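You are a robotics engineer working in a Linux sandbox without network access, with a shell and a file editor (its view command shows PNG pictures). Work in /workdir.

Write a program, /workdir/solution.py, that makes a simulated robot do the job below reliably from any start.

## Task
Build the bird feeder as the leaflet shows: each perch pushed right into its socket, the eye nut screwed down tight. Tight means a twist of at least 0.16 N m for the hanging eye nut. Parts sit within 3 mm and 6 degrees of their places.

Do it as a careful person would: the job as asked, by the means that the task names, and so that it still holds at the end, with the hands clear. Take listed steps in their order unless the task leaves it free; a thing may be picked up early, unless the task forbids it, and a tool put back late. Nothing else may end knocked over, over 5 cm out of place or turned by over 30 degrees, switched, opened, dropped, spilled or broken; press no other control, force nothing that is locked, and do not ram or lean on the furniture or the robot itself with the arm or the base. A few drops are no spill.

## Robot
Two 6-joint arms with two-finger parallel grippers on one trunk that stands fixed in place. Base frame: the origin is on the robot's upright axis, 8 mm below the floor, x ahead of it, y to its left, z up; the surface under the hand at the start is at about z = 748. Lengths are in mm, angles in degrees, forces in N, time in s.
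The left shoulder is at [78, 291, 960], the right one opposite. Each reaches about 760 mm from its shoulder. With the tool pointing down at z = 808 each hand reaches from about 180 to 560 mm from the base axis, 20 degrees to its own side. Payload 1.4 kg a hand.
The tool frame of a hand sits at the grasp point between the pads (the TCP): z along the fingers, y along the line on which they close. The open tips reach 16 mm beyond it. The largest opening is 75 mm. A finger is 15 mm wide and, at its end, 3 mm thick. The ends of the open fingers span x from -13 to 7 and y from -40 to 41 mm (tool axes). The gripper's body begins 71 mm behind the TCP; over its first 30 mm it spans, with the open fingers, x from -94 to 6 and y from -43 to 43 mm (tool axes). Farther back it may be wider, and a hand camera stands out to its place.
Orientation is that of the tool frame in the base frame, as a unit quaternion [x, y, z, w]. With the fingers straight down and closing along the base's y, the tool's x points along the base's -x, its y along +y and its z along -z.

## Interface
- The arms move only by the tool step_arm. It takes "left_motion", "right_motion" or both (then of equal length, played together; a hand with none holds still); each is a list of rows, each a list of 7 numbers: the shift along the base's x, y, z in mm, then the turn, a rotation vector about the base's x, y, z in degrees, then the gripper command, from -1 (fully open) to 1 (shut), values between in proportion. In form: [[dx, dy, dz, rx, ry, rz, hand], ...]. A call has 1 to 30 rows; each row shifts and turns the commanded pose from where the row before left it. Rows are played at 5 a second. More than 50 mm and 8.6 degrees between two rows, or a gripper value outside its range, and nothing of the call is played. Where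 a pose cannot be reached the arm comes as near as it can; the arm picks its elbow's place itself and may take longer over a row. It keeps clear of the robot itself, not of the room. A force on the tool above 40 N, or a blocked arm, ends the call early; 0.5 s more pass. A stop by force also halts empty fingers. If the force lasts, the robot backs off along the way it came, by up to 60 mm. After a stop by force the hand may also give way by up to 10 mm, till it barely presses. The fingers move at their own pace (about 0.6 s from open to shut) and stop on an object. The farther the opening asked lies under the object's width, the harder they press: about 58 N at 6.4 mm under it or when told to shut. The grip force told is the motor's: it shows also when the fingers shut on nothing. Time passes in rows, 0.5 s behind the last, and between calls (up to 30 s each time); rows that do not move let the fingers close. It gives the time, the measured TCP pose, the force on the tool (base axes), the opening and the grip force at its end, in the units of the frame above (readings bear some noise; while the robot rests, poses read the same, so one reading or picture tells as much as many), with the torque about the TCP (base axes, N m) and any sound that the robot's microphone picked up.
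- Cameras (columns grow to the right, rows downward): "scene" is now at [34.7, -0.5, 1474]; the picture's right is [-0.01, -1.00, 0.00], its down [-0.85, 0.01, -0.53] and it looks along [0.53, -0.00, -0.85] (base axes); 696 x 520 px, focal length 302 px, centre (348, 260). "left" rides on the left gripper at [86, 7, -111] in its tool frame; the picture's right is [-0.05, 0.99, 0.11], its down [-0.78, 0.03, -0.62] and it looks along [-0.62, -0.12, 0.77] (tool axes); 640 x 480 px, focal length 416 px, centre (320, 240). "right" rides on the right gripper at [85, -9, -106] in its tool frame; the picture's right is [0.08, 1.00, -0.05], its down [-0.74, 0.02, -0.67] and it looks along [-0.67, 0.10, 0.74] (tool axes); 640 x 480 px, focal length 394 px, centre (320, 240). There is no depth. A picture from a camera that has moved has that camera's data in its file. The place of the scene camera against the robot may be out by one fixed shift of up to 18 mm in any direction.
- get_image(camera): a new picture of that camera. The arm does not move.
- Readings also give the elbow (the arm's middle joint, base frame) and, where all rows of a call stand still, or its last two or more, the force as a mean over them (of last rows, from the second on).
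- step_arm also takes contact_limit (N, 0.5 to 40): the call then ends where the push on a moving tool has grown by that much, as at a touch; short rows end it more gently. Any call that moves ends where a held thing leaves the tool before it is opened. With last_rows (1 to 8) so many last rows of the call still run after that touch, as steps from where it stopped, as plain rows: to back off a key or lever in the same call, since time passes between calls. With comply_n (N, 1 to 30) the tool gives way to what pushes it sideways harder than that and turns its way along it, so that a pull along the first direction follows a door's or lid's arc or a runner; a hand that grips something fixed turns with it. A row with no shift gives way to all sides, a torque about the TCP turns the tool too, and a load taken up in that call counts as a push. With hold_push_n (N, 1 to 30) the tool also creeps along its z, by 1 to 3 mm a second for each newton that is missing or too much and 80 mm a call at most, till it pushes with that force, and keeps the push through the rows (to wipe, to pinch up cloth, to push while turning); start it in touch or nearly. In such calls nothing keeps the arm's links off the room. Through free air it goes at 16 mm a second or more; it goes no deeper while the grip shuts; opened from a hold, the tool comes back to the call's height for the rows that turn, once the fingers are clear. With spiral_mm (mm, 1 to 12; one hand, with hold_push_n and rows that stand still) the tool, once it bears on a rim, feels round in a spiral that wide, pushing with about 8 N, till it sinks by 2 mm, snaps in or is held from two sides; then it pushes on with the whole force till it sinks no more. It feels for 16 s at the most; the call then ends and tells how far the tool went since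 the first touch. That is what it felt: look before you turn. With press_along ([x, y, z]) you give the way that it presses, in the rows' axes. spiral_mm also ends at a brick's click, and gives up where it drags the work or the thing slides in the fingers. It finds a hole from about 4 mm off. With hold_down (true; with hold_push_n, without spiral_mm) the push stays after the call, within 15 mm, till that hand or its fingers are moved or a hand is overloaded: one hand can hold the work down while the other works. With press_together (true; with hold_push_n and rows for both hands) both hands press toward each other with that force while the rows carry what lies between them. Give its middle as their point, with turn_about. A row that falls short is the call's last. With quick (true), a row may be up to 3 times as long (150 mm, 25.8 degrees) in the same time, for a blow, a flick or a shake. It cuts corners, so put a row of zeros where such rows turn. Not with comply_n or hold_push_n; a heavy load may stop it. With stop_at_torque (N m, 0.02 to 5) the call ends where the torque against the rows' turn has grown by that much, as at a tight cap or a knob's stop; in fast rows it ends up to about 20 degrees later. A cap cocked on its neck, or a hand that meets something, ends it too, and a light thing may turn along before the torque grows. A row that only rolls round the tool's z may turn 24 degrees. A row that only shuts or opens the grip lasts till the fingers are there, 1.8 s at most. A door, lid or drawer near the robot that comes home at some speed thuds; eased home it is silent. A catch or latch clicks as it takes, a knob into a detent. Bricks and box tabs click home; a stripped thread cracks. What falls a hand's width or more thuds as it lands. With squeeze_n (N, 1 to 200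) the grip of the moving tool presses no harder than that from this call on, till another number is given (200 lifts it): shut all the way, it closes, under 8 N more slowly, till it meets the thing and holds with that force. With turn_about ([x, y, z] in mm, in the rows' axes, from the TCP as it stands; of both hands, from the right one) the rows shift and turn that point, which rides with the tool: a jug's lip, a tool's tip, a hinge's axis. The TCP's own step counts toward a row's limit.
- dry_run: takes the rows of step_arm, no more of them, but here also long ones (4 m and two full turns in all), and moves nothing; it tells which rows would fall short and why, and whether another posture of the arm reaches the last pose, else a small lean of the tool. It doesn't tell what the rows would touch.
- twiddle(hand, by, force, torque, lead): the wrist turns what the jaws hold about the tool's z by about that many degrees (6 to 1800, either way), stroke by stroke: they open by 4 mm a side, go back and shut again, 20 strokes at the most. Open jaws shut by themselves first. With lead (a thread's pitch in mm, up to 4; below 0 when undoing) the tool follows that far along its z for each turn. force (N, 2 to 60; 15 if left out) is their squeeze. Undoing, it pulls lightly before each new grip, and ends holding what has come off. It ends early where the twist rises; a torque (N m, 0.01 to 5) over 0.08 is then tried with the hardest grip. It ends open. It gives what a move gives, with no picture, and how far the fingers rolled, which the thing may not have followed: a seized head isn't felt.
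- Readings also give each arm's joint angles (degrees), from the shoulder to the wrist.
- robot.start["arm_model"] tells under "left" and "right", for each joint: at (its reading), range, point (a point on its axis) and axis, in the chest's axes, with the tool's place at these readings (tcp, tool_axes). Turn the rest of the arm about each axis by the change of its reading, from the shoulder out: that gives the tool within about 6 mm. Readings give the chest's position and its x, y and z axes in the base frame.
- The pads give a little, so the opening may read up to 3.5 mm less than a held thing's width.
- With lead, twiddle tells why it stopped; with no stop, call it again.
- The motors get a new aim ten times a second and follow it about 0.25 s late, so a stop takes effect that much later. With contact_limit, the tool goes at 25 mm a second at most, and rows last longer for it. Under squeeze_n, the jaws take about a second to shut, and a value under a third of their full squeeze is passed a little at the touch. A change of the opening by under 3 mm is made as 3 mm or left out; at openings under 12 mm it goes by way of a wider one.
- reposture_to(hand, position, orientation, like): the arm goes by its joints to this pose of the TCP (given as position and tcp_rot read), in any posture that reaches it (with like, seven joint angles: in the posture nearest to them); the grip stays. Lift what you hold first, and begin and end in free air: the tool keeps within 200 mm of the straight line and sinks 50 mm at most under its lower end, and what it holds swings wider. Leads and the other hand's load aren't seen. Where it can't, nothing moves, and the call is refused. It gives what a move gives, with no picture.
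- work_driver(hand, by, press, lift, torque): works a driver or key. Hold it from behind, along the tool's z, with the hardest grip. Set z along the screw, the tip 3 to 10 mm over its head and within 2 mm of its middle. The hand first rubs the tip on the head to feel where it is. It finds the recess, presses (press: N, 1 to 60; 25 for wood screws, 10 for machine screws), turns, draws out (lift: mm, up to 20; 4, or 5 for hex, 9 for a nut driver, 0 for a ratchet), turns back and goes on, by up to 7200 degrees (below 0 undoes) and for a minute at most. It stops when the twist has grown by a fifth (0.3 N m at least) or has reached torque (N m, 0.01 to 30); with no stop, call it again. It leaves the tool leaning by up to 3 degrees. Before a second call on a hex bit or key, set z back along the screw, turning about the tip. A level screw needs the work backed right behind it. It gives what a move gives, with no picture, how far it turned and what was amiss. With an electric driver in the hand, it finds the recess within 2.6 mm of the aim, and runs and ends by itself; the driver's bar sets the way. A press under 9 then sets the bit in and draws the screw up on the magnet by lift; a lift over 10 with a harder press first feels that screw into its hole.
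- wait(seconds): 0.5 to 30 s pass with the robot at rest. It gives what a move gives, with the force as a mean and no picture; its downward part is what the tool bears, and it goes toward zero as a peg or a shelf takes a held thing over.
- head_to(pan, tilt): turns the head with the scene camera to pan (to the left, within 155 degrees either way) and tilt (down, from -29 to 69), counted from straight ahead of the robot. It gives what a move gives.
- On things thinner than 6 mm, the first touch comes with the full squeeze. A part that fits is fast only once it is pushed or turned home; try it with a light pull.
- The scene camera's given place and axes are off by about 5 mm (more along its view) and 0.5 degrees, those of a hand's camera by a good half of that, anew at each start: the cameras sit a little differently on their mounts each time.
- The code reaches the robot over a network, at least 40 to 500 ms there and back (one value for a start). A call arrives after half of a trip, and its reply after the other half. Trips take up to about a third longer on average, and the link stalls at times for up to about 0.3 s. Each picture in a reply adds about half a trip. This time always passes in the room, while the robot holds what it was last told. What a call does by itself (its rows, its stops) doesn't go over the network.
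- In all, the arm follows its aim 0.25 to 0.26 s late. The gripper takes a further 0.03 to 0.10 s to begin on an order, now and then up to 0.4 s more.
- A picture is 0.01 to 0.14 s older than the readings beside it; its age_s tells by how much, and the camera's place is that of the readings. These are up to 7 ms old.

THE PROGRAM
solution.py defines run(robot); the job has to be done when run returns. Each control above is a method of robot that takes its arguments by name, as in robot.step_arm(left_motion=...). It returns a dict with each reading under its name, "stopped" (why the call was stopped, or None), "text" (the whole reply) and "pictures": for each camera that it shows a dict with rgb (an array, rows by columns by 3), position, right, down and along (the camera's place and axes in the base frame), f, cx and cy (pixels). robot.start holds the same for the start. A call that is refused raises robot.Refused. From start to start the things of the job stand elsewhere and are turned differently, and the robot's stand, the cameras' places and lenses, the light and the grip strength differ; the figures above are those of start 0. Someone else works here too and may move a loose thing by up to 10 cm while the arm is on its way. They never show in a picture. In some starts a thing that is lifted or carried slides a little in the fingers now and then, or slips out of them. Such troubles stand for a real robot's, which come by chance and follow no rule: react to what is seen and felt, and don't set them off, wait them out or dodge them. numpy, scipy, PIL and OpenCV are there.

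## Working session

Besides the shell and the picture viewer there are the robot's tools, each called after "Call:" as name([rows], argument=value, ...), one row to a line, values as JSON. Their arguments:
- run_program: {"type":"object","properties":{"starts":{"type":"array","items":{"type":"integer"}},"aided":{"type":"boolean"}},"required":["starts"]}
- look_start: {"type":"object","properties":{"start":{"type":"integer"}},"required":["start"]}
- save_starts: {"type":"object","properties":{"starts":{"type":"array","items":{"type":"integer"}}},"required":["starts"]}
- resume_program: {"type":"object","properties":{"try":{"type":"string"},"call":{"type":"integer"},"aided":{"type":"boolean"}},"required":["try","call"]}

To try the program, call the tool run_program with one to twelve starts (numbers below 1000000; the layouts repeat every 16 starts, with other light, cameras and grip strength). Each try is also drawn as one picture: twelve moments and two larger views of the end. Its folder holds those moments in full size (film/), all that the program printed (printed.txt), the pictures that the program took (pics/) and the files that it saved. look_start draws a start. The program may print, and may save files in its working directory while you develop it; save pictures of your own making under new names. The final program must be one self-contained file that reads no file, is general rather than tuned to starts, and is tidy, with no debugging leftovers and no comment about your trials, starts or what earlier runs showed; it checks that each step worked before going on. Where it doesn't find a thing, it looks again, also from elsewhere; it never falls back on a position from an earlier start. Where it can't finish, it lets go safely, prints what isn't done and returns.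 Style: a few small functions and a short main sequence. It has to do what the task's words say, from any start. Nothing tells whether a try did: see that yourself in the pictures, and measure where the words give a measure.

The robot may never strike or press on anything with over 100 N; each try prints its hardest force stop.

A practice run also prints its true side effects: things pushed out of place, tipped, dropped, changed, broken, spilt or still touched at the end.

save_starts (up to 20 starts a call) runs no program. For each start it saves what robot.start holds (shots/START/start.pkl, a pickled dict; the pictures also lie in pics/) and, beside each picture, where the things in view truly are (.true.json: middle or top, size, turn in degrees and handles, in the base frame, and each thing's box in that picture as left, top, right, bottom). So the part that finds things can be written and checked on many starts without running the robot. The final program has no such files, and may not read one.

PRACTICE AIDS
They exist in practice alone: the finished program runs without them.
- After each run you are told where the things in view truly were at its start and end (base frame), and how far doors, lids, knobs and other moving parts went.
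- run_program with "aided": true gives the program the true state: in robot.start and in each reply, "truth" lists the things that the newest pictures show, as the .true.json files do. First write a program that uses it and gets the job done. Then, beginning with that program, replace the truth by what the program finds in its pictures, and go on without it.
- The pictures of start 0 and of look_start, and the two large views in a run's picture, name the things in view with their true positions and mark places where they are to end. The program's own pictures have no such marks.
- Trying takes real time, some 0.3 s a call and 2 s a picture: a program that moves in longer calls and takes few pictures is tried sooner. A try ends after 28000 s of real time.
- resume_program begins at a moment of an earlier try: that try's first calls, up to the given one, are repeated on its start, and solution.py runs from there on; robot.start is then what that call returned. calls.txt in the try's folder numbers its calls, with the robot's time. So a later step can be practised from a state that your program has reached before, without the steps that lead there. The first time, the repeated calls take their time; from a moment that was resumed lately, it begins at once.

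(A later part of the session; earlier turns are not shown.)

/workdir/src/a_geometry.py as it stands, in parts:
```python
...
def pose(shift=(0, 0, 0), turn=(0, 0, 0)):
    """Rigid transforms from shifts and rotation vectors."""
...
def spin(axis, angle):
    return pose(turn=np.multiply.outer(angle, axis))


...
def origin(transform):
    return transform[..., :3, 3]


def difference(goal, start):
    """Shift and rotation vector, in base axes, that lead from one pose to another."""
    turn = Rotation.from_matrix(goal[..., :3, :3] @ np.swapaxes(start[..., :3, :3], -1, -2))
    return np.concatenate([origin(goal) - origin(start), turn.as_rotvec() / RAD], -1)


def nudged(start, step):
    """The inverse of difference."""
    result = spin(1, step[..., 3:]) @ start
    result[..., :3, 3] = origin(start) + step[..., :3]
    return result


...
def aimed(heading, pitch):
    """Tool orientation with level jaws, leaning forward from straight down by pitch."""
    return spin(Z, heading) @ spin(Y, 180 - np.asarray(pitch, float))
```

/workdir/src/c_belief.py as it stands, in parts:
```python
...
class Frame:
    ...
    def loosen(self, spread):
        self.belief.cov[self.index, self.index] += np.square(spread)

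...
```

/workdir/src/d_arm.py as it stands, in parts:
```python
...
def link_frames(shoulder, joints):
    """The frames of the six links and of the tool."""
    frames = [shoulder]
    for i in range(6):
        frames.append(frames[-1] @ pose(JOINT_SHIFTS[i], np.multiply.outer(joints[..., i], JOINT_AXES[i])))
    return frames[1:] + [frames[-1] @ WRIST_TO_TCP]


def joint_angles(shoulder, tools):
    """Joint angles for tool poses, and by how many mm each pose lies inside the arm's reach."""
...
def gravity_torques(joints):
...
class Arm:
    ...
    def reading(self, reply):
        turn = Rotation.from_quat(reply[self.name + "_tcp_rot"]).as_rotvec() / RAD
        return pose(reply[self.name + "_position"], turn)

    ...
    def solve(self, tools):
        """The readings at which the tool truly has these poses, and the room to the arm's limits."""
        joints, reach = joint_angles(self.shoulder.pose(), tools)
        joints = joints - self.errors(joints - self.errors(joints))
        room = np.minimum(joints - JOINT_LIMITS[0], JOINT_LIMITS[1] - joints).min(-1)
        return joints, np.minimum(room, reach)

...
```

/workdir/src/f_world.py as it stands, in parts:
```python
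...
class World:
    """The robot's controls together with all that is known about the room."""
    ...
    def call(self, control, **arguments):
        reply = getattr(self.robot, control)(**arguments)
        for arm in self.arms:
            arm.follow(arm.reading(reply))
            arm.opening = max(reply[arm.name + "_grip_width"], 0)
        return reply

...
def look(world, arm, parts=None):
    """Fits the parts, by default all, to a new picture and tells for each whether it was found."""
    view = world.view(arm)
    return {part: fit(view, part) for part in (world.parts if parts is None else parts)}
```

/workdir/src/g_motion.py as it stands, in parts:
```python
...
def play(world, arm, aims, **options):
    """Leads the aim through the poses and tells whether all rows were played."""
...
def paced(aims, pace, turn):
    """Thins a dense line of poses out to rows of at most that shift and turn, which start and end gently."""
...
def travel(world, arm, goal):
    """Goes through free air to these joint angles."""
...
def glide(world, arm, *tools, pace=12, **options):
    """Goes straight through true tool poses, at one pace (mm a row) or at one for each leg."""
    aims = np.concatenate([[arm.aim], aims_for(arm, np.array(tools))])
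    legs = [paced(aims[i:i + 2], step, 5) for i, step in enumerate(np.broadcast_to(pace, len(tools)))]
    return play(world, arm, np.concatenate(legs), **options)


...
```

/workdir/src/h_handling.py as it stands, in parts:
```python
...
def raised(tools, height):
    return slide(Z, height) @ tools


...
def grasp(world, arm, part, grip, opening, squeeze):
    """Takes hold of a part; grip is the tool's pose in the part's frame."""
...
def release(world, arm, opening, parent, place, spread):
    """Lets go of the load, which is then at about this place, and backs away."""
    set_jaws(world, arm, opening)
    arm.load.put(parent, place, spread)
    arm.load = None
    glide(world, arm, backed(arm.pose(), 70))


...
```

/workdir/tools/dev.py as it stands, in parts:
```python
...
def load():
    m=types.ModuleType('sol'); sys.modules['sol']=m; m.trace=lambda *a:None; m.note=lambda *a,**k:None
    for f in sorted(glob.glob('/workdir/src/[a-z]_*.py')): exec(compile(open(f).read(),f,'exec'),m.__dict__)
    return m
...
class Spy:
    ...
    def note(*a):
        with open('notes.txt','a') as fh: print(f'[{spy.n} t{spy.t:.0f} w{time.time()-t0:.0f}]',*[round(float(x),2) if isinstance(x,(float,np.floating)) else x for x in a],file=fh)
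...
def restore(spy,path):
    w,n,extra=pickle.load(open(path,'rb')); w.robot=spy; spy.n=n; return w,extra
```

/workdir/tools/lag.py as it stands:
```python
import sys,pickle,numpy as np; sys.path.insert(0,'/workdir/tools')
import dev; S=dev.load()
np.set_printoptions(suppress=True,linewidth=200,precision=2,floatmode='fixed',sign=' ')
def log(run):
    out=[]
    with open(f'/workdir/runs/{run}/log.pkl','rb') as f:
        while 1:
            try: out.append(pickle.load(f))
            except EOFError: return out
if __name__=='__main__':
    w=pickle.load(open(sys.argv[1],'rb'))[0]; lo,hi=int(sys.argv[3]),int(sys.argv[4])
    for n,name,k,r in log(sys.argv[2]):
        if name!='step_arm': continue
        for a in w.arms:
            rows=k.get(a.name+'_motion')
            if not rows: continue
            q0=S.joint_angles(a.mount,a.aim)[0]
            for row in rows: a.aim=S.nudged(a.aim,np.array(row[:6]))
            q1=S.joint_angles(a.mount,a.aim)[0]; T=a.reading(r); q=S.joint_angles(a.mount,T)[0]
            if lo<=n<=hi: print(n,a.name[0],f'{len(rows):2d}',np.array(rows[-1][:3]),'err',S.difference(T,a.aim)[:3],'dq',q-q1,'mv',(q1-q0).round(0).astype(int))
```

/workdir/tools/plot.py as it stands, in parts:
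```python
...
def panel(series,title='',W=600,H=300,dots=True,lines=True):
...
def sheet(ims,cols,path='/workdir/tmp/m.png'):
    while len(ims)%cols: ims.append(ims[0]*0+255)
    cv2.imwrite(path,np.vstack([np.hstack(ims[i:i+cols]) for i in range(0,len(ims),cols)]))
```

View /workdir/tmp/m.png

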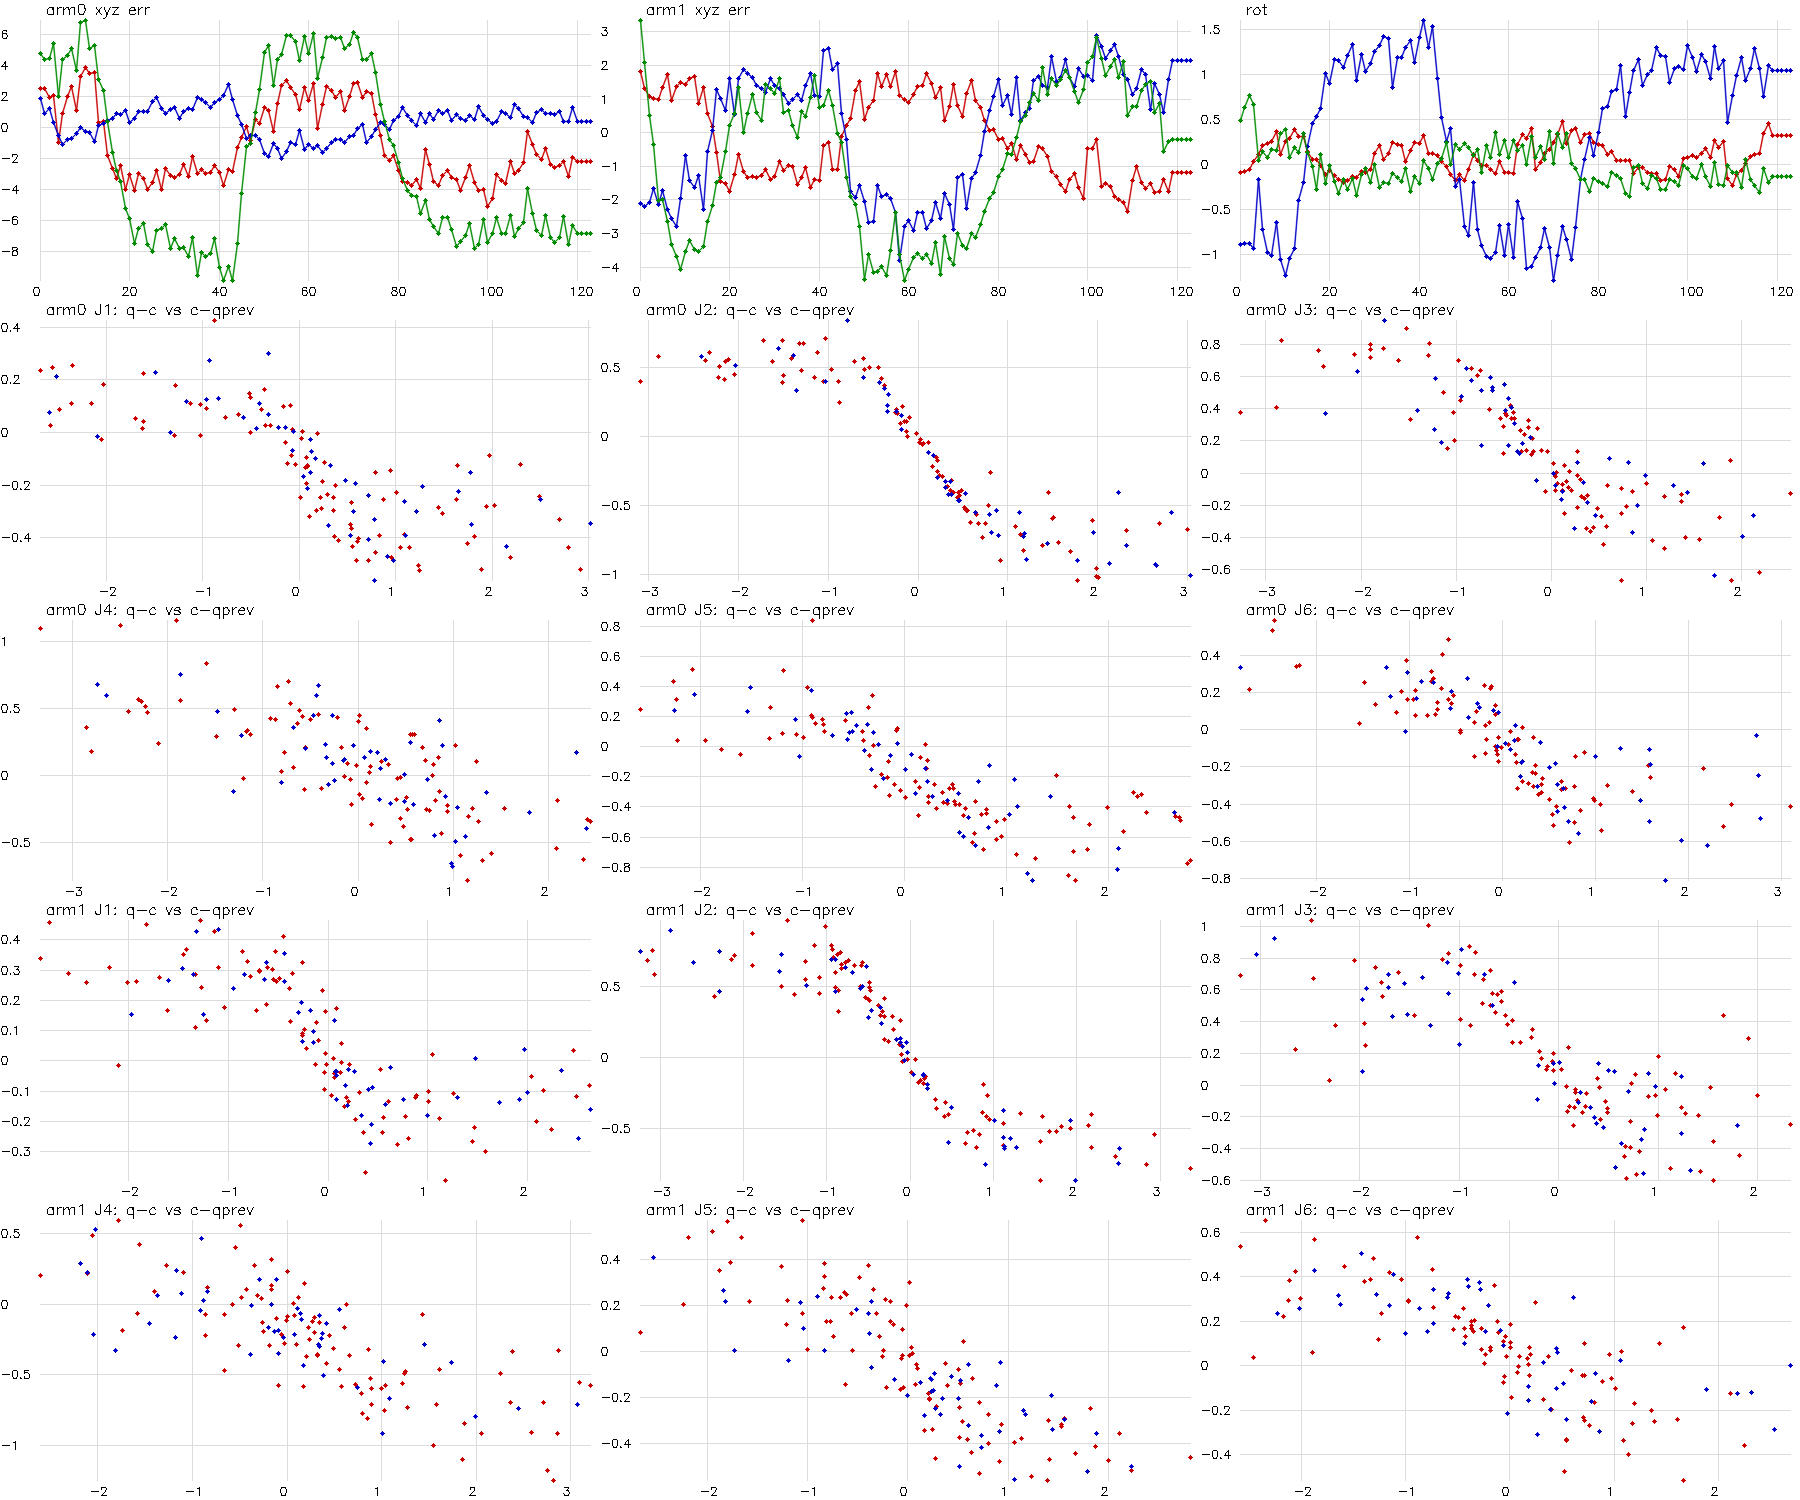

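```bash
cd /workdir && python - <<'E'
import sys,pickle,numpy as np; sys.path.insert(0,'tools')
from plot import *
import dev; S=dev.load(); np.set_printoptions(suppress=True,precision=2,linewidth=200,floatmode='fixed',sign=' ')
o=pickle.load(open('runs/015_start3/sysid.pkl','rb'))
C=np.array([x[3] for x in o]);Q=np.array([x[4] for x in o]); J=np.array([x[5] for x in o])[...,[0,1,3,4,5,6]]
for a in (0,1):
    # linear map reading->my joints
    for j in range(6):
        c=[abs(np.corrcoef(J[:,a,k],Q[:,a,j])[0,1]) for k in range(6)]; k=int(np.argmax(c)); p=np.polyfit(J[:,a,k],Q[:,a,j],1); print(a,j,k,p,(np.polyval(p,J[:,a,k])-Q[:,a,j]).std())
P=S.origin(S.link_frames(np.eye(4),Q[:,0])[-1]); PC=S.origin(S.link_frames(np.eye(4),C[:,0])[-1])
for i in range(92,124): print(i,J[i,0]-J[i-1,0],'|',Q[i,0]-Q[i-1,0],'|',P[i]-P[i-1],PC[i]-PC[i-1])
E
```

```text
0 0 0 [-1.00  0.00] 0.03850800655340702
0 1 1 [ 1.00 -0.03] 0.04474507364401821
0 2 2 [ 1.00  0.41] 0.06766841082420243
0 3 3 [ 1.00  0.03] 0.08992364467103961
0 4 4 [-1.00 90.07] 0.0654333644869615
0 5 5 [-1.00  0.03] 0.06154881455456032
1 0 0 [ 1.00 -0.02] 0.04319849004157725
1 1 1 [ 1.00 -0.02] 0.046773666656876794
1 2 2 [ 1.00  0.12] 0.07059113463377263
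1 3 3 [ 1.00  0.00] 0.08994828024427742
1 4 4 [  1.00 -89.90] 0.07305412681021656
1 5 5 [ 1.00  0.01] 0.058879820725681854
92 [ 0.20 -0.10  0.00 -0.30  0.20  0.40] | [-0.24 -0.11  0.12 -0.37 -0.25 -0.36] | [ 0.50 -1.30  0.60] [ 0.95 -0.61  1.38]
93 [ 0.10  0.00 -0.10 -0.10  0.10  0.00] | [-0.02  0.12 -0.24  0.11 -0.01 -0.02] | [ 0.80 -0.20  0.30] [ 0.94 -0.61  1.39]
94 [ 0.00 -0.20  0.10  0.00  0.00  0.00] | [-0.11 -0.30  0.14 -0.22  0.03 -0.05] | [ 0.20 -0.90  1.70] [ 0.94 -0.62  1.40]
95 [ 0.20  0.00 -0.30  0.00  0.00  0.10] | [-0.11  0.01 -0.35  0.03 -0.12 -0.10] | [ 1.80 -0.70  1.80] [ 0.93 -0.62  1.40]
96 [ 0.10 -0.30  0.00 -0.40  0.30  0.20] | [-0.13 -0.23 -0.05 -0.30 -0.32 -0.11] | [ 1.70 -0.30  2.20] [ 0.93 -0.62  1.41]
97 [ 0.10  0.00  0.00  0.00  0.10  0.10] | [-0.14 -0.06  0.20 -0.30 -0.07 -0.15] | [-0.20 -0.90 -0.20] [ 0.92 -0.63  1.42]
98 [ 0.00 -0.20  0.00  0.00  0.00 -0.10] | [ 0.07 -0.23 -0.01 -0.00  0.09  0.02] | [ 0.40  0.20  1.70] [ 0.91 -0.63  1.42]
99 [ 0.30 -0.40 -0.10 -0.10  0.50  0.40] | [-0.32 -0.31 -0.25  0.16 -0.52 -0.34] | [ 1.00 -1.20  3.00] [ 0.91 -0.63  1.43]
100 [ 0.10  0.00  0.00  0.00  0.00  0.10] | [-0.15 -0.02  0.04 -0.07 -0.09 -0.13] | [-0.20 -0.90  0.00] [ 0.90 -0.63  1.44]
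101 [ 0.10 -0.10 -0.20 -0.10  0.00 -0.10] | [-0.13 -0.11 -0.18 -0.10 -0.10 -0.03] | [ 1.40 -0.90  2.00] [ 0.89 -0.64  1.44]
102 [ 0.20  0.00 -0.40  0.00  0.30  0.20] | [-0.04  0.00 -0.43 -0.00 -0.04 -0.04] | [ 2.40 -0.50  2.50] [ 0.89 -0.64  1.45]
103 [-0.10  0.00 -0.10 -0.10  0.00  0.10] | [-0.05 -0.03 -0.03 -0.09 -0.19 -0.17] | [ 0.50  0.00  0.40] [ 0.88 -0.64  1.46]
104 [ 0.20 -0.10  0.00 -0.20  0.10  0.00] | [-0.13 -0.15 -0.04 -0.12 -0.08  0.03] | [ 0.70 -0.80  1.50] [ 0.87 -0.65  1.46]
105 [ 0.00  0.00 -0.50  0.10  0.00  0.00] | [-0.06 -0.01 -0.39 -0.07  0.06 -0.03] | [ 2.30 -0.90  2.60] [ 0.87 -0.65  1.47]
106 [ 0.10 -0.10  0.00  0.00  0.20  0.30] | [-0.09 -0.01 -0.09  0.13 -0.37 -0.22] | [ 0.10  0.20  0.10] [ 0.86 -0.65  1.48]
107 [ 0.10 -0.20  0.00 -0.20  0.10 -0.10] | [-0.07 -0.20  0.02 -0.30  0.11  0.10] | [ 1.00 -0.90  2.00] [ 0.85 -0.65  1.48]
108 [ 0.20  0.10 -0.40  0.10  0.10  0.10] | [-0.20  0.02 -0.42  0.18 -0.19 -0.13] | [ 1.40 -1.20  1.90] [ 0.85 -0.66  1.49]
109 [ 0.00 -0.30  0.10 -0.90 -0.10  0.50] | [ 0.02 -0.33  0.12 -0.94  0.08 -0.41] | [ 2.80 -0.70  3.70] [ 0.84 -0.66  1.50]
110 [ 0.10  0.00  0.00  0.00  0.10  0.00] | [-0.11  0.06 -0.03 -0.05  0.03 -0.13] | [-0.00 -1.00 -0.10] [ 0.83 -0.66  1.50]
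111 [ 0.00  0.00 -0.10  0.10  0.00  0.00] | [-0.05 -0.03 -0.08  0.08 -0.14  0.00] | [ 0.20 -0.00  0.40] [ 0.83 -0.66  1.51]
112 [ 0.10  0.00 -0.30  0.10  0.00  0.00] | [-0.05 -0.01 -0.28  0.27  0.03  0.09] | [ 0.50 -0.50  1.20] [ 0.82 -0.67  1.52]
113 [ 0.20 -0.40  0.10 -0.40  0.50  0.30] | [-0.23 -0.28 -0.07 -0.31 -0.48 -0.38] | [ 1.50 -0.90  2.80] [ 0.81 -0.67  1.52]
114 [ 0.10  0.00  0.00  0.00  0.00  0.00] | [-0.10 -0.06  0.10 -0.11  0.00  0.11] | [-0.20 -0.70  0.10] [ 0.81 -0.67  1.53]
115 [ 0.10  0.00 -0.30  0.20  0.10  0.00] | [-0.09  0.01 -0.28  0.21 -0.03 -0.05] | [ 0.60 -0.70  1.20] [ 0.80 -0.67  1.53]
116 [ 0.10 -0.20  0.10 -0.30  0.10  0.00] | [-0.07 -0.22  0.07 -0.33 -0.06  0.01] | [ 0.90 -0.50  1.90] [ 0.79 -0.67  1.54]
117 [ 0.30 -0.30 -0.10 -0.30  0.50  0.30] | [-0.36 -0.35 -0.01 -0.29 -0.64 -0.31] | [ 1.10 -1.30  2.90] [ 0.79 -0.68  1.55]
118 [ 0.10  0.00  0.00  0.00  0.10  0.00] | [-0.12  0.07 -0.08  0.13 -0.05  0.05] | [-0.20 -0.70 -0.30] [ 0.78 -0.68  1.55]
119 [ 0.00  0.00 -0.40  0.20 -0.10  0.10] | [ 0.10 -0.04 -0.42  0.08  0.08 -0.09] | [ 2.00  0.20  2.80] [ 0.77 -0.68  1.56]
120 [ 0.00  0.00  0.00  0.00  0.00  0.00] | [-0.15  0.01  0.12 -0.17 -0.10 -0.12] | [-0.30 -0.90 -0.50] [ 0.00  0.00  0.00]
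121 [ 0.00  0.00  0.00  0.00  0.00  0.00] | [ 0.00  0.00  0.00  0.00  0.00  0.00] | [ 0.00  0.00  0.00] [ 0.00  0.00  0.00]
122 [ 0.00  0.00  0.00  0.00  0.00  0.00] | [ 0.00  0.00  0.00  0.00  0.00  0.00] | [ 0.00  0.00  0.00] [ 0.00  0.00  0.00]
123 [ 0.00  0.00  0.00  0.00  0.00  0.00] | [ 0.00  0.00  0.00  0.00  0.00  0.00] | [ 0.00  0.00  0.00] [ 0.00  0.00  0.00]
```

```bash
cd /workdir
cat > exp.py <<'E'
def experiment(robot):
    w,_=dev.restore(robot,'/workdir/runs/012_start3/ck_survey.pkl')
    L,R=w.arms; base=w.all('base')[0]; out=[]
    import pickle
    for a,spot,h in ((R,(520,-420),20),(L,(640,190),-40)):
        T=pose((*spot,w.level))@aimed(h,35)@pose(-TIP)
        a.grip=0
        travel(w,a,a.solve(raised(T,40))[0]); glide(w,a,raised(T,3),pace=5)
        a0=a.aim
        for d in [(0,0,-5),(0,0,-10),(0,0,-20),(0,0,-30),(0,0,-40),(0,8,-40),(0,16,-40),(0,0,-40),(0,-8,-40),(0,-16,-40),(0,0,-40),(10,0,-40),(-10,0,-40),(0,0,-50),(0,0,-30),(0,0,-15),(0,0,0),(0,0,30)]:
            ok=play(w,a,paced(np.array([a.aim,pose(d)@a0]),5,5)); r=robot.last
            r2=w.call('wait',seconds=.5)
            out.append((a.name,joint_angles(a.mount,a.aim)[0],a.joints,r[a.name+'_contact_force']+r[a.name+'_torque'],r2[a.name+'_contact_force']+r2[a.name+'_torque']))
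            note(d,ok,difference(a.reading(r),a0),r[a.name+'_contact_force'],r[a.name+'_torque'],r2[a.name+'_contact_force'])
            if not ok: break
        glide(w,a,raised(T,80))
    pickle.dump(out,open('stiff.pkl','wb'))
    grip=inv(base.pose())@pose(origin(base.pose()))@spin(Z,-30)@pose((8,0,90))@aimed(0,55)@pose(-TIP)
    grasp(w,L,base,grip,40,58); note(robot.last['left_contact_force'])
    T=L.pose()
    for dz in (10,20,30,45):
        glide(w,L,raised(T,dz),pace=5); base.loosen((.5,.5,2,2,2,1)); look(w,L,[base]); w.call('wait',seconds=.5); note(dz,difference(L.pose(),T),origin(base.pose()),base.pose()[:3,2],robot.last['left_contact_force'],robot.last['left_torque'])
    T2=pose((100,-20,0))@pose(origin(T))@spin(Z,35)@pose(-origin(T))@T
    glide(w,L,raised(T2,45),T2,raised(T2,-5),pace=(12,4,3)); note(robot.last['left_contact_force'])
    release(w,L,40,w.table,base.pose(),(3,3,.1,.02,.02,0)); look(w,L)
E
grep -n CHECK runs/012_start3/notes.txt
```

```text
7:[12 t16 w14] CHECKPOINT survey call 12
18:[21 t30 w26] CHECKPOINT cone call 21
35:[43 t58 w58] CHECKPOINT hover call 43
54:[63 t77 w86] CHECKPOINT done call 63
```

Call:
resume_program(try="012_start3", call=12)

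```text
start 3: the program ran to its end; ended at 150 s after 100 calls; force stops 0; side effects: none; picture: runs/016_start3/film.png
truly, at the start (base frame, mm): feeder base middle [528.0, 56.0, 877.0], turned 102.0 degrees; seed cone middle [348.0, 401.0, 766.0], turned 148.0 degrees; port ring middle [538.0, 329.0, 778.0], turned 7.0 degrees; wooden perch middle [415.0, -125.0, 763.0], turned -93.0 degrees; wooden perch middle [452.0, -127.0, 763.0], turned 87.0 degrees; seed tube middle [483.0, 235.0, 774.0], turned 26.0 degrees; port ring middle [490.0, 419.0, 778.0], turned 49.0 degrees; wooden perch middle [489.0, -129.0, 763.0], turned -93.0 degrees; wooden perch middle [527.0, -131.0, 763.0], turned -91.0 degrees; seed tube middle [445.0, 526.0, 774.0], turned -17.0 degrees; tube lid middle [607.0, -241.0, 760.0], turned -165.0 degrees; rain roof middle [435.0, -279.0, 767.0], turned 172.0 degrees; hanging eye nut middle [601.0, -124.0, 756.0], turned -21.0 degrees; perch rest middle [471.0, -128.0, 755.0], turned -93.0 degrees
truly, at the end (base frame, mm): feeder base middle [625.0, 38.0, 877.0], turned 137.0 degrees; wooden perch middle [415.0, -125.0, 763.0], turned -93.0 degrees; wooden perch middle [452.0, -127.0, 763.0], turned 87.0 degrees; seed tube middle [483.0, 235.0, 774.0], turned 26.0 degrees; wooden perch middle [489.0, -129.0, 763.0], turned -93.0 degrees; wooden perch middle [527.0, -131.0, 763.0], turned -91.0 degrees; seed tube middle [445.0, 526.0, 774.0], turned -17.0 degrees; tube lid middle [607.0, -241.0, 760.0], turned -165.0 degrees; rain roof middle [435.0, -279.0, 767.0], turned 172.0 degrees; hanging eye nut middle [601.0, -124.0, 756.0], turned -21.0 degrees; perch rest middle [471.0, -128.0, 755.0], turned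 -93.0 degrees; leaflet middle [832.0, 17.0, 880.0], turned -78.0 degrees
```

```bash
cd /workdir && cat runs/016_start3/notes.txt | cut -c1-200; python - <<'E'
import sys,pickle,numpy as np; sys.path.insert(0,'tools')
from plot import *
import dev; S=dev.load(); np.set_printoptions(suppress=True,precision=2,linewidth=200,floatmode='fixed',sign=' ')
o=pickle.load(open('runs/016_start3/stiff.pkl','rb')); ims=[]
for name in ('left','right'):
    E=[];T=[]
    for n,c,q,f,f2 in o:
        if n!=name: continue
        fr=S.link_frames(np.eye(4),q); p=S.origin(fr[-1]); f=np.array(f2)
        T.append([(fr[i][:3,:3]@S.JOINT_AXES[i])@(np.cross((p-S.origin(fr[i]))/1000,f[:3])+f[3:]) for i in range(6)]); E.append(q-c)
    E=np.array(E);T=np.array(T)
    for j in range(6):
        k=np.polyfit(E[:,j]*np.pi/180,T[:,j],1); ims.append(panel([(E[:,j],T[:,j])],f'{name} J{j+1} kp {k[0]:.1f}',H=250))
sheet(ims,3)
E
```

```text
[16 t24 w5] (0, 0, -5) True [ 1.64 -0.91  0.95 -0.47 -0.09 -0.03] [0.8, 0.2, 0.5] [-0.01, 0.06, -0.03] [-0.5, 0.4, 1.5]
[18 t26 w7] (0, 0, -10) True [ 1.84 -1.21 -2.55 -0.45 -0.23 -0.02] [-0.6, 1.0, 1.9] [-0.01, 0.09, -0.05] [-1.7, 0.8, 2.3]
[20 t28 w8] (0, 0, -20) True [ 2.34 -0.61 -2.75 -0.26 -0.2   0.15] [-3.7, 0.3, 7.0] [-0.1, -0.1, 0.05] [-3.5, 0.7, 7.1]
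[22 t31 w10] (0, 0, -30) True [ 2.54 -0.31 -2.95  0.37 -0.47  0.18] [-7.6, 1.8, 13.7] [-0.13, -0.07, 0.06] [-8.0, 0.9, 13.6]
[24 t33 w12] (0, 0, -40) True [ 2.64 -0.61 -3.25  0.96 -0.58 -0.15] [-11.9, 0.7, 17.5] [-0.22, -0.07, 0.09] [-11.5, 1.1, 19.3]
[26 t36 w14] (0, 8, -40) True [ 2.44 -0.31 -3.35  1.17 -0.49 -0.93] [-8.6, -2.0, 18.6] [-0.17, -0.13, 0.05] [-9.0, -1.8, 18.2]
[28 t38 w16] (0, 16, -40) True [ 2.54  0.59 -3.65  0.18 -0.7  -1.59] [-9.0, -2.1, 19.0] [-0.19, -0.11, 0.1] [-9.2, -2.4, 19.0]
[30 t41 w17] (0, 0, -40) True [ 2.64 -0.81 -3.35  1.37 -0.82 -1.02] [-13.4, 2.3, 18.1] [-0.12, -0.08, -0.08] [-11.9, 2.1, 17.4]
[32 t43 w19] (0, -8, -40) True [ 2.54 -2.01 -3.15  2.79 -0.79 -0.48] [-12.0, 3.1, 17.2] [-0.09, -0.04, -0.02] [-12.1, 3.4, 17.2]
[34 t45 w21] (0, -16, -40) True [ 2.44 -3.71 -2.55  4.13 -0.62 -0.2 ] [-11.6, 3.6, 16.8] [-0.13, -0.16, -0.06] [-12.5, 4.1, 17.0]
[36 t48 w23] (0, 0, -40) True [ 2.44 -1.61 -3.05  3.04 -0.75 -0.53] [-8.2, -1.4, 18.7] [-0.09, -0.17, 0.1] [-8.5, -2.2, 17.5]
[38 t50 w24] (10, 0, -40) True [ 3.44 -1.41 -2.55  2.84  0.82 -1.04] [-14.6, 0.8, 17.9] [-0.14, -0.21, 0.06] [-14.2, 0.8, 19.2]
[40 t53 w27] (-10, 0, -40) True [ 1.94 -1.31 -3.85  1.63 -2.52 -0.6 ] [-5.8, -0.4, 15.5] [-0.11, 0.0, -0.06] [-5.2, 0.0, 15.9]
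[42 t56 w28] (0, 0, -50) True [ 2.54 -1.31 -3.55  2.26 -0.98 -0.65] [-16.4, 2.2, 23.5] [-0.19, -0.27, 0.09] [-16.5, 1.9, 23.6]
[44 t58 w30] (0, 0, -30) True [ 2.54 -1.21 -3.05  2.12 -1.   -0.57] [-6.6, 0.2, 14.8] [-0.08, -0.01, 0.01] [-6.5, -1.0, 13.2]
[46 t61 w33] (0, 0, -15) True [ 2.64 -0.71 -2.65  1.49 -0.74 -0.6 ] [-2.5, -0.2, 6.3] [0.02, -0.01, -0.03] [-2.9, -0.2, 6.1]
[48 t64 w34] (0, 0, 0) True [ 2.34  0.09 -2.05  0.62 -0.52 -0.23] [1.2, -0.7, -1.1] [0.01, -0.08, -0.03] [1.5, -0.7, -2.1]
[50 t67 w37] (0, 0, 30) True [-4.36  2.49 21.55  0.69  0.91  0.03] [-1.4, -0.6, -2.6] [0.03, -0.06, 0.0] [-0.5, 0.7, -1.4]
[55 t76 w43] (0, 0, -5) True [ 3.81  1.3   4.2   0.37 -0.88  0.49] [-0.1, 0.9, 1.0] [0.0, 0.03, 0.0] [-0.5, 1.7, 1.2]
[57 t78 w45] (0, 0, -10) True [ 3.91  1.9   0.    0.37 -0.88  0.49] [-0.3, 0.4, 2.2] [0.01, 0.05, 0.04] [-1.3, 1.0, 1.0]
[59 t81 w47] (0, 0, -20) True [ 4.11  1.6  -4.8   0.37 -0.88  0.49] [-0.8, 0.7, 4.3] [0.04, 0.02, -0.01] [-1.3, 0.8, 2.7]
[61 t83 w49] (0, 0, -30) True [ 4.21  2.   -5.3   0.34 -0.87  0.59] [-4.4, 0.4, 7.6] [0.08, 0.05, 0.01] [-3.9, 0.7, 7.0]
[63 t86 w52] (0, 0, -40) True [ 4.21  1.7  -6.1   0.27 -0.84  0.46] [-8.3, 2.0, 10.5] [0.17, 0.01, -0.01] [-7.7, 1.6, 11.1]
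[65 t88 w55] (0, 8, -40) True [ 4.71  5.   -5.9   0.31 -0.85  0.7 ] [-6.4, -0.5, 9.5] [0.34, 0.22, 0.17] [-6.3, 0.6, 9.3]
[67 t90 w59] (0, 16, -40) True [ 5.41  6.3  -5.8   0.3  -0.97  0.61] [-3.4, -1.7, 9.1] [0.75, 0.54, 0.35] [-3.8, -2.3, 8.8]
[69 t93 w62] (0, 0, -40) True [ 4.71  2.2  -5.7   0.3  -0.86  0.36] [-9.4, 1.7, 11.5] [0.42, 0.4, -0.12] [-8.8, 1.1, 10.0]
[71 t95 w64] (0, -8, -40) True [ 4.51  1.3  -5.8   0.36 -0.72  0.72] [-9.4, 3.9, 8.9] [0.01, 0.0, -0.12] [-9.5, 4.4, 10.3]
[73 t98 w65] (0, -16, -40) True [ 4.41  0.3  -6.1   0.89 -0.39  1.84] [-13.1, 4.1, 10.7] [0.06, -0.04, -0.06] [-12.6, 5.4, 12.8]
[75 t100 w68] (0, 0, -40) True [ 4.71  2.   -5.8  -0.1  -0.51  1.17] [-0.7, 2.1, 11.2] [0.16, 0.14, 0.09] [-2.4, 2.6, 11.8]
[77 t103 w70] (10, 0, -40) True [ 5.61  2.2  -5.8  -0.22  1.58  1.12] [-15.8, 3.1, 12.7] [0.1, -0.03, 0.06] [-12.4, 2.3, 11.6]
[79 t106 w72] (-10, 0, -40) True [ 6.21  2.3  -5.7   1.19 -3.33  0.78] [0.7, 0.8, 9.0] [0.21, 0.13, 0.13] [1.4, 0.7, 7.9]
[81 t108 w75] (0, 0, -50) True [ 7.01  2.4  -6.6  -0.42 -1.25  0.53] [-12.9, 2.7, 12.6] [0.1, -0.03, -0.08] [-12.7, 2.6, 13.0]
[83 t111 w79] (0, 0, -30) True [ 6.91  2.3  -5.3  -0.42 -1.25  0.53] [-3.9, 1.1, 6.7] [0.12, 0.02, 0.08] [-4.0, 1.4, 8.3]
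[85 t114 w81] (0, 0, -15) True [ 7.21  2.5  -4.7  -0.42 -1.25  0.53] [0.1, 0.8, 3.5] [0.01, 0.08, 0.03] [0.2, 0.3, 3.1]
[87 t116 w84] (0, 0, 0) True [ 5.41  2.5  -3.4  -0.39 -0.87  0.49] [6.6, 0.6, -1.6] [-0.04, -0.07, 0.01] [6.2, 0.7, -1.6]
[89 t120 w86] (0, 0, 30) True [-4.39  1.5  15.6  -0.11  1.53  0.24] [-0.1, 0.0, -1.8] [-0.03, -0.03, 0.0] [0.9, 1.1, -2.4]
[92 t124 w90]   look left base:0.93/0 roof:0.98/2 lid:0.91/0 nut:0.89/2 perch:0.96/1 perch:0.99/1 perch:0.94/1
[94 t126 w92]   look left base:0.90/0
[95 t128 w93] grasp err [ 0.75 -2.95 -0.52 -0.2   0.02  0.15]
[96 t130 w94] grip 6.0 [ 1.5  -1.68 -0.7   0.04 -0.04  0.38]
[96 t130 w94] [-3.4, 1.8, 0.3]
[98 t131 w97]   look left base:0.91/0
[99 t132 w98] 10 [ 0.16 -0.06  0.83  0.13  0.18 -0.07] [528.17  57.51 746.64] [0. 0. 1.] [-0.8, 0.3, -3.3] [-0.18, -0.34, -0.04]
[101 t134 w100]   look left base:0.90/0
[102 t135 w101] 20 [-2.48  1.05  2.63  0.59  1.27 -0.07] [523.54  59.45 748.38] [ 0.02 -0.01  1.  ] [1.7, 0.1, -4.9] [-0.2, -0.34, -0.02]
[104 t136 w104]   look left base:0.91/0
[105 t137 w105] 30 [-7.57  3.54  5.04  1.3   2.67 -0.08] [515.93  63.2  750.77] [ 0.05 -0.02  1.  ] [1.2, -0.9, -5.5] [-0.15, -0.28, -0.01]
[107 t139 w108]   look left base:0.90/0
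[108 t140 w109] 45 [-15.25   7.25   8.68   2.45   5.12  -0.02] [503.79  69.   754.58] [ 0.09 -0.04  1.  ] [-0.3, 0.5, -6.6] [-0.14, -0.19, -0.1]
[109 t146 w117] [-4.7, 2.8, 2.4]
[112 t150 w120]   look left base:0.88/2 nut:0.87/14
```

View /workdir/tmp/m.png

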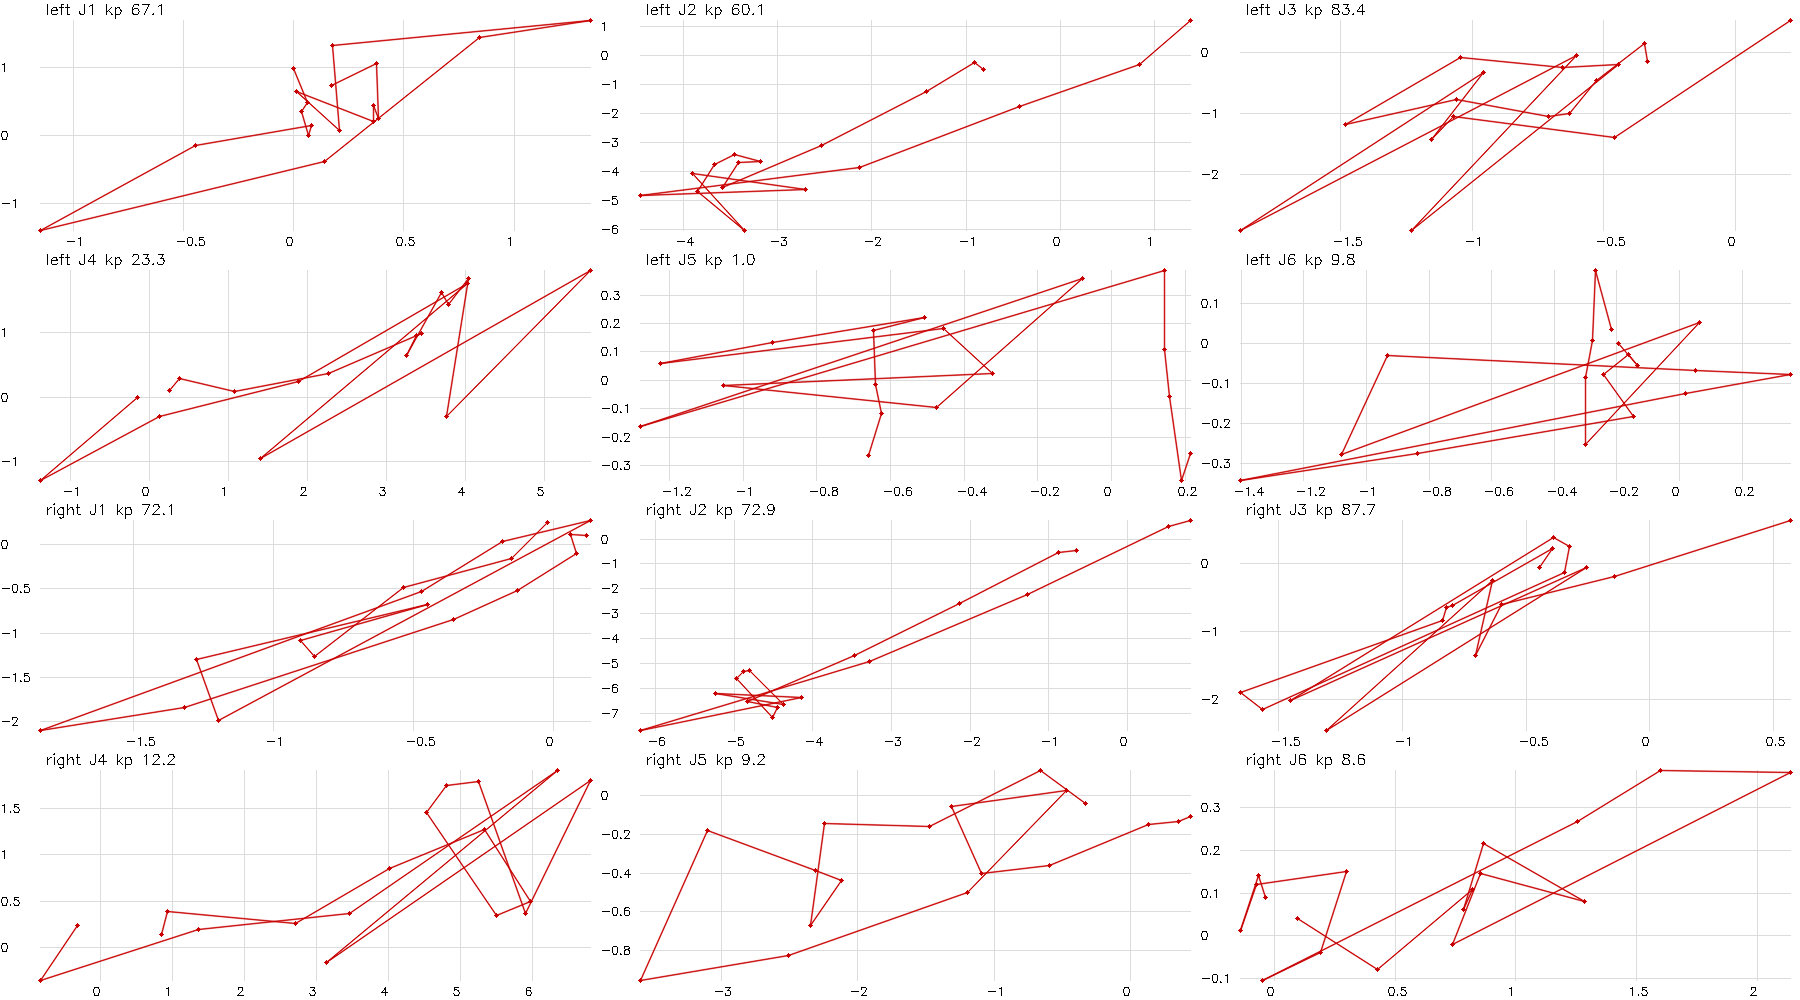

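```bash
cd /workdir
ls runs/*/log.pkl; cat > tools/lagfit.py <<'E'
import sys,pickle,numpy as np,glob; sys.path.insert(0,'/workdir/tools')
from lag import log,S
from plot import *
def data(run,ck=None,start=None):
    if ck: w=pickle.load(open(ck,'rb'))[0]
    else:
        class R: pass
        R.start=pickle.load(open(f'/workdir/shots/{start}/start.pkl','rb')); w=S.World(R)
    out=[]
    for n,name,k,r in log(run):
        if name!='step_arm': continue
        for ai,a in enumerate(w.arms):
            rows=k.get(a.name+'_motion')
            if not rows: continue
            A=[a.aim]
            for row in rows: A.append(S.nudged(A[-1],np.array(row[:6])))
            a.aim=A[-1]; C=S.joint_angles(a.mount,np.array(A))[0]; q=S.joint_angles(a.mount,a.reading(r))[0]
            s=np.sign(C[-1]-C[-2]); run_=np.zeros(6)
            for j in range(6):
                i=len(C)-1
                while i>0 and np.sign(C[i,j]-C[i-1,j])==s[j]: i-=1
                run_[j]=abs(C[-1,j]-C[i,j])
            out.append((ai,n,s,run_,C[-1]-q,S.gravity_torques(q),abs(C[-1]-C[-2]),q))
    return [np.array(x) for x in zip(*out)]
if __name__=='__main__':
    D=[data('012_start3',start=3),data('013_start3','/workdir/runs/012_start3/ck_done.pkl')]
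    ai,n,s,run,lag,tau,v,q=[np.concatenate(x) for x in zip(*D)]
    ims=[]
    for a in (0,1):
        for j in range(6):
            m=(ai==a)&(run[:,j]>3); x=tau[:,j] if 0<j<5 else v[:,j]
            ims.append(panel([(x[m&(s[:,j]==g)],lag[m&(s[:,j]==g),j]) for g in (1,-1)],f'arm{a} J{j+1}',lines=False))
    sheet(ims,3)
E
python tools/lagfit.py
```

```text
runs/003_start3/log.pkl
runs/004_start3/log.pkl
runs/005_start3/log.pkl
runs/006_start3/log.pkl
runs/007_start10/log.pkl
runs/007_start3/log.pkl
runs/007_start4/log.pkl
runs/008_start3/log.pkl
runs/010_start3/log.pkl
runs/011_start3/log.pkl
runs/012_start3/log.pkl
runs/013_start3/log.pkl
runs/014_start3/log.pkl
runs/015_start3/log.pkl
runs/016_start3/log.pkl
```

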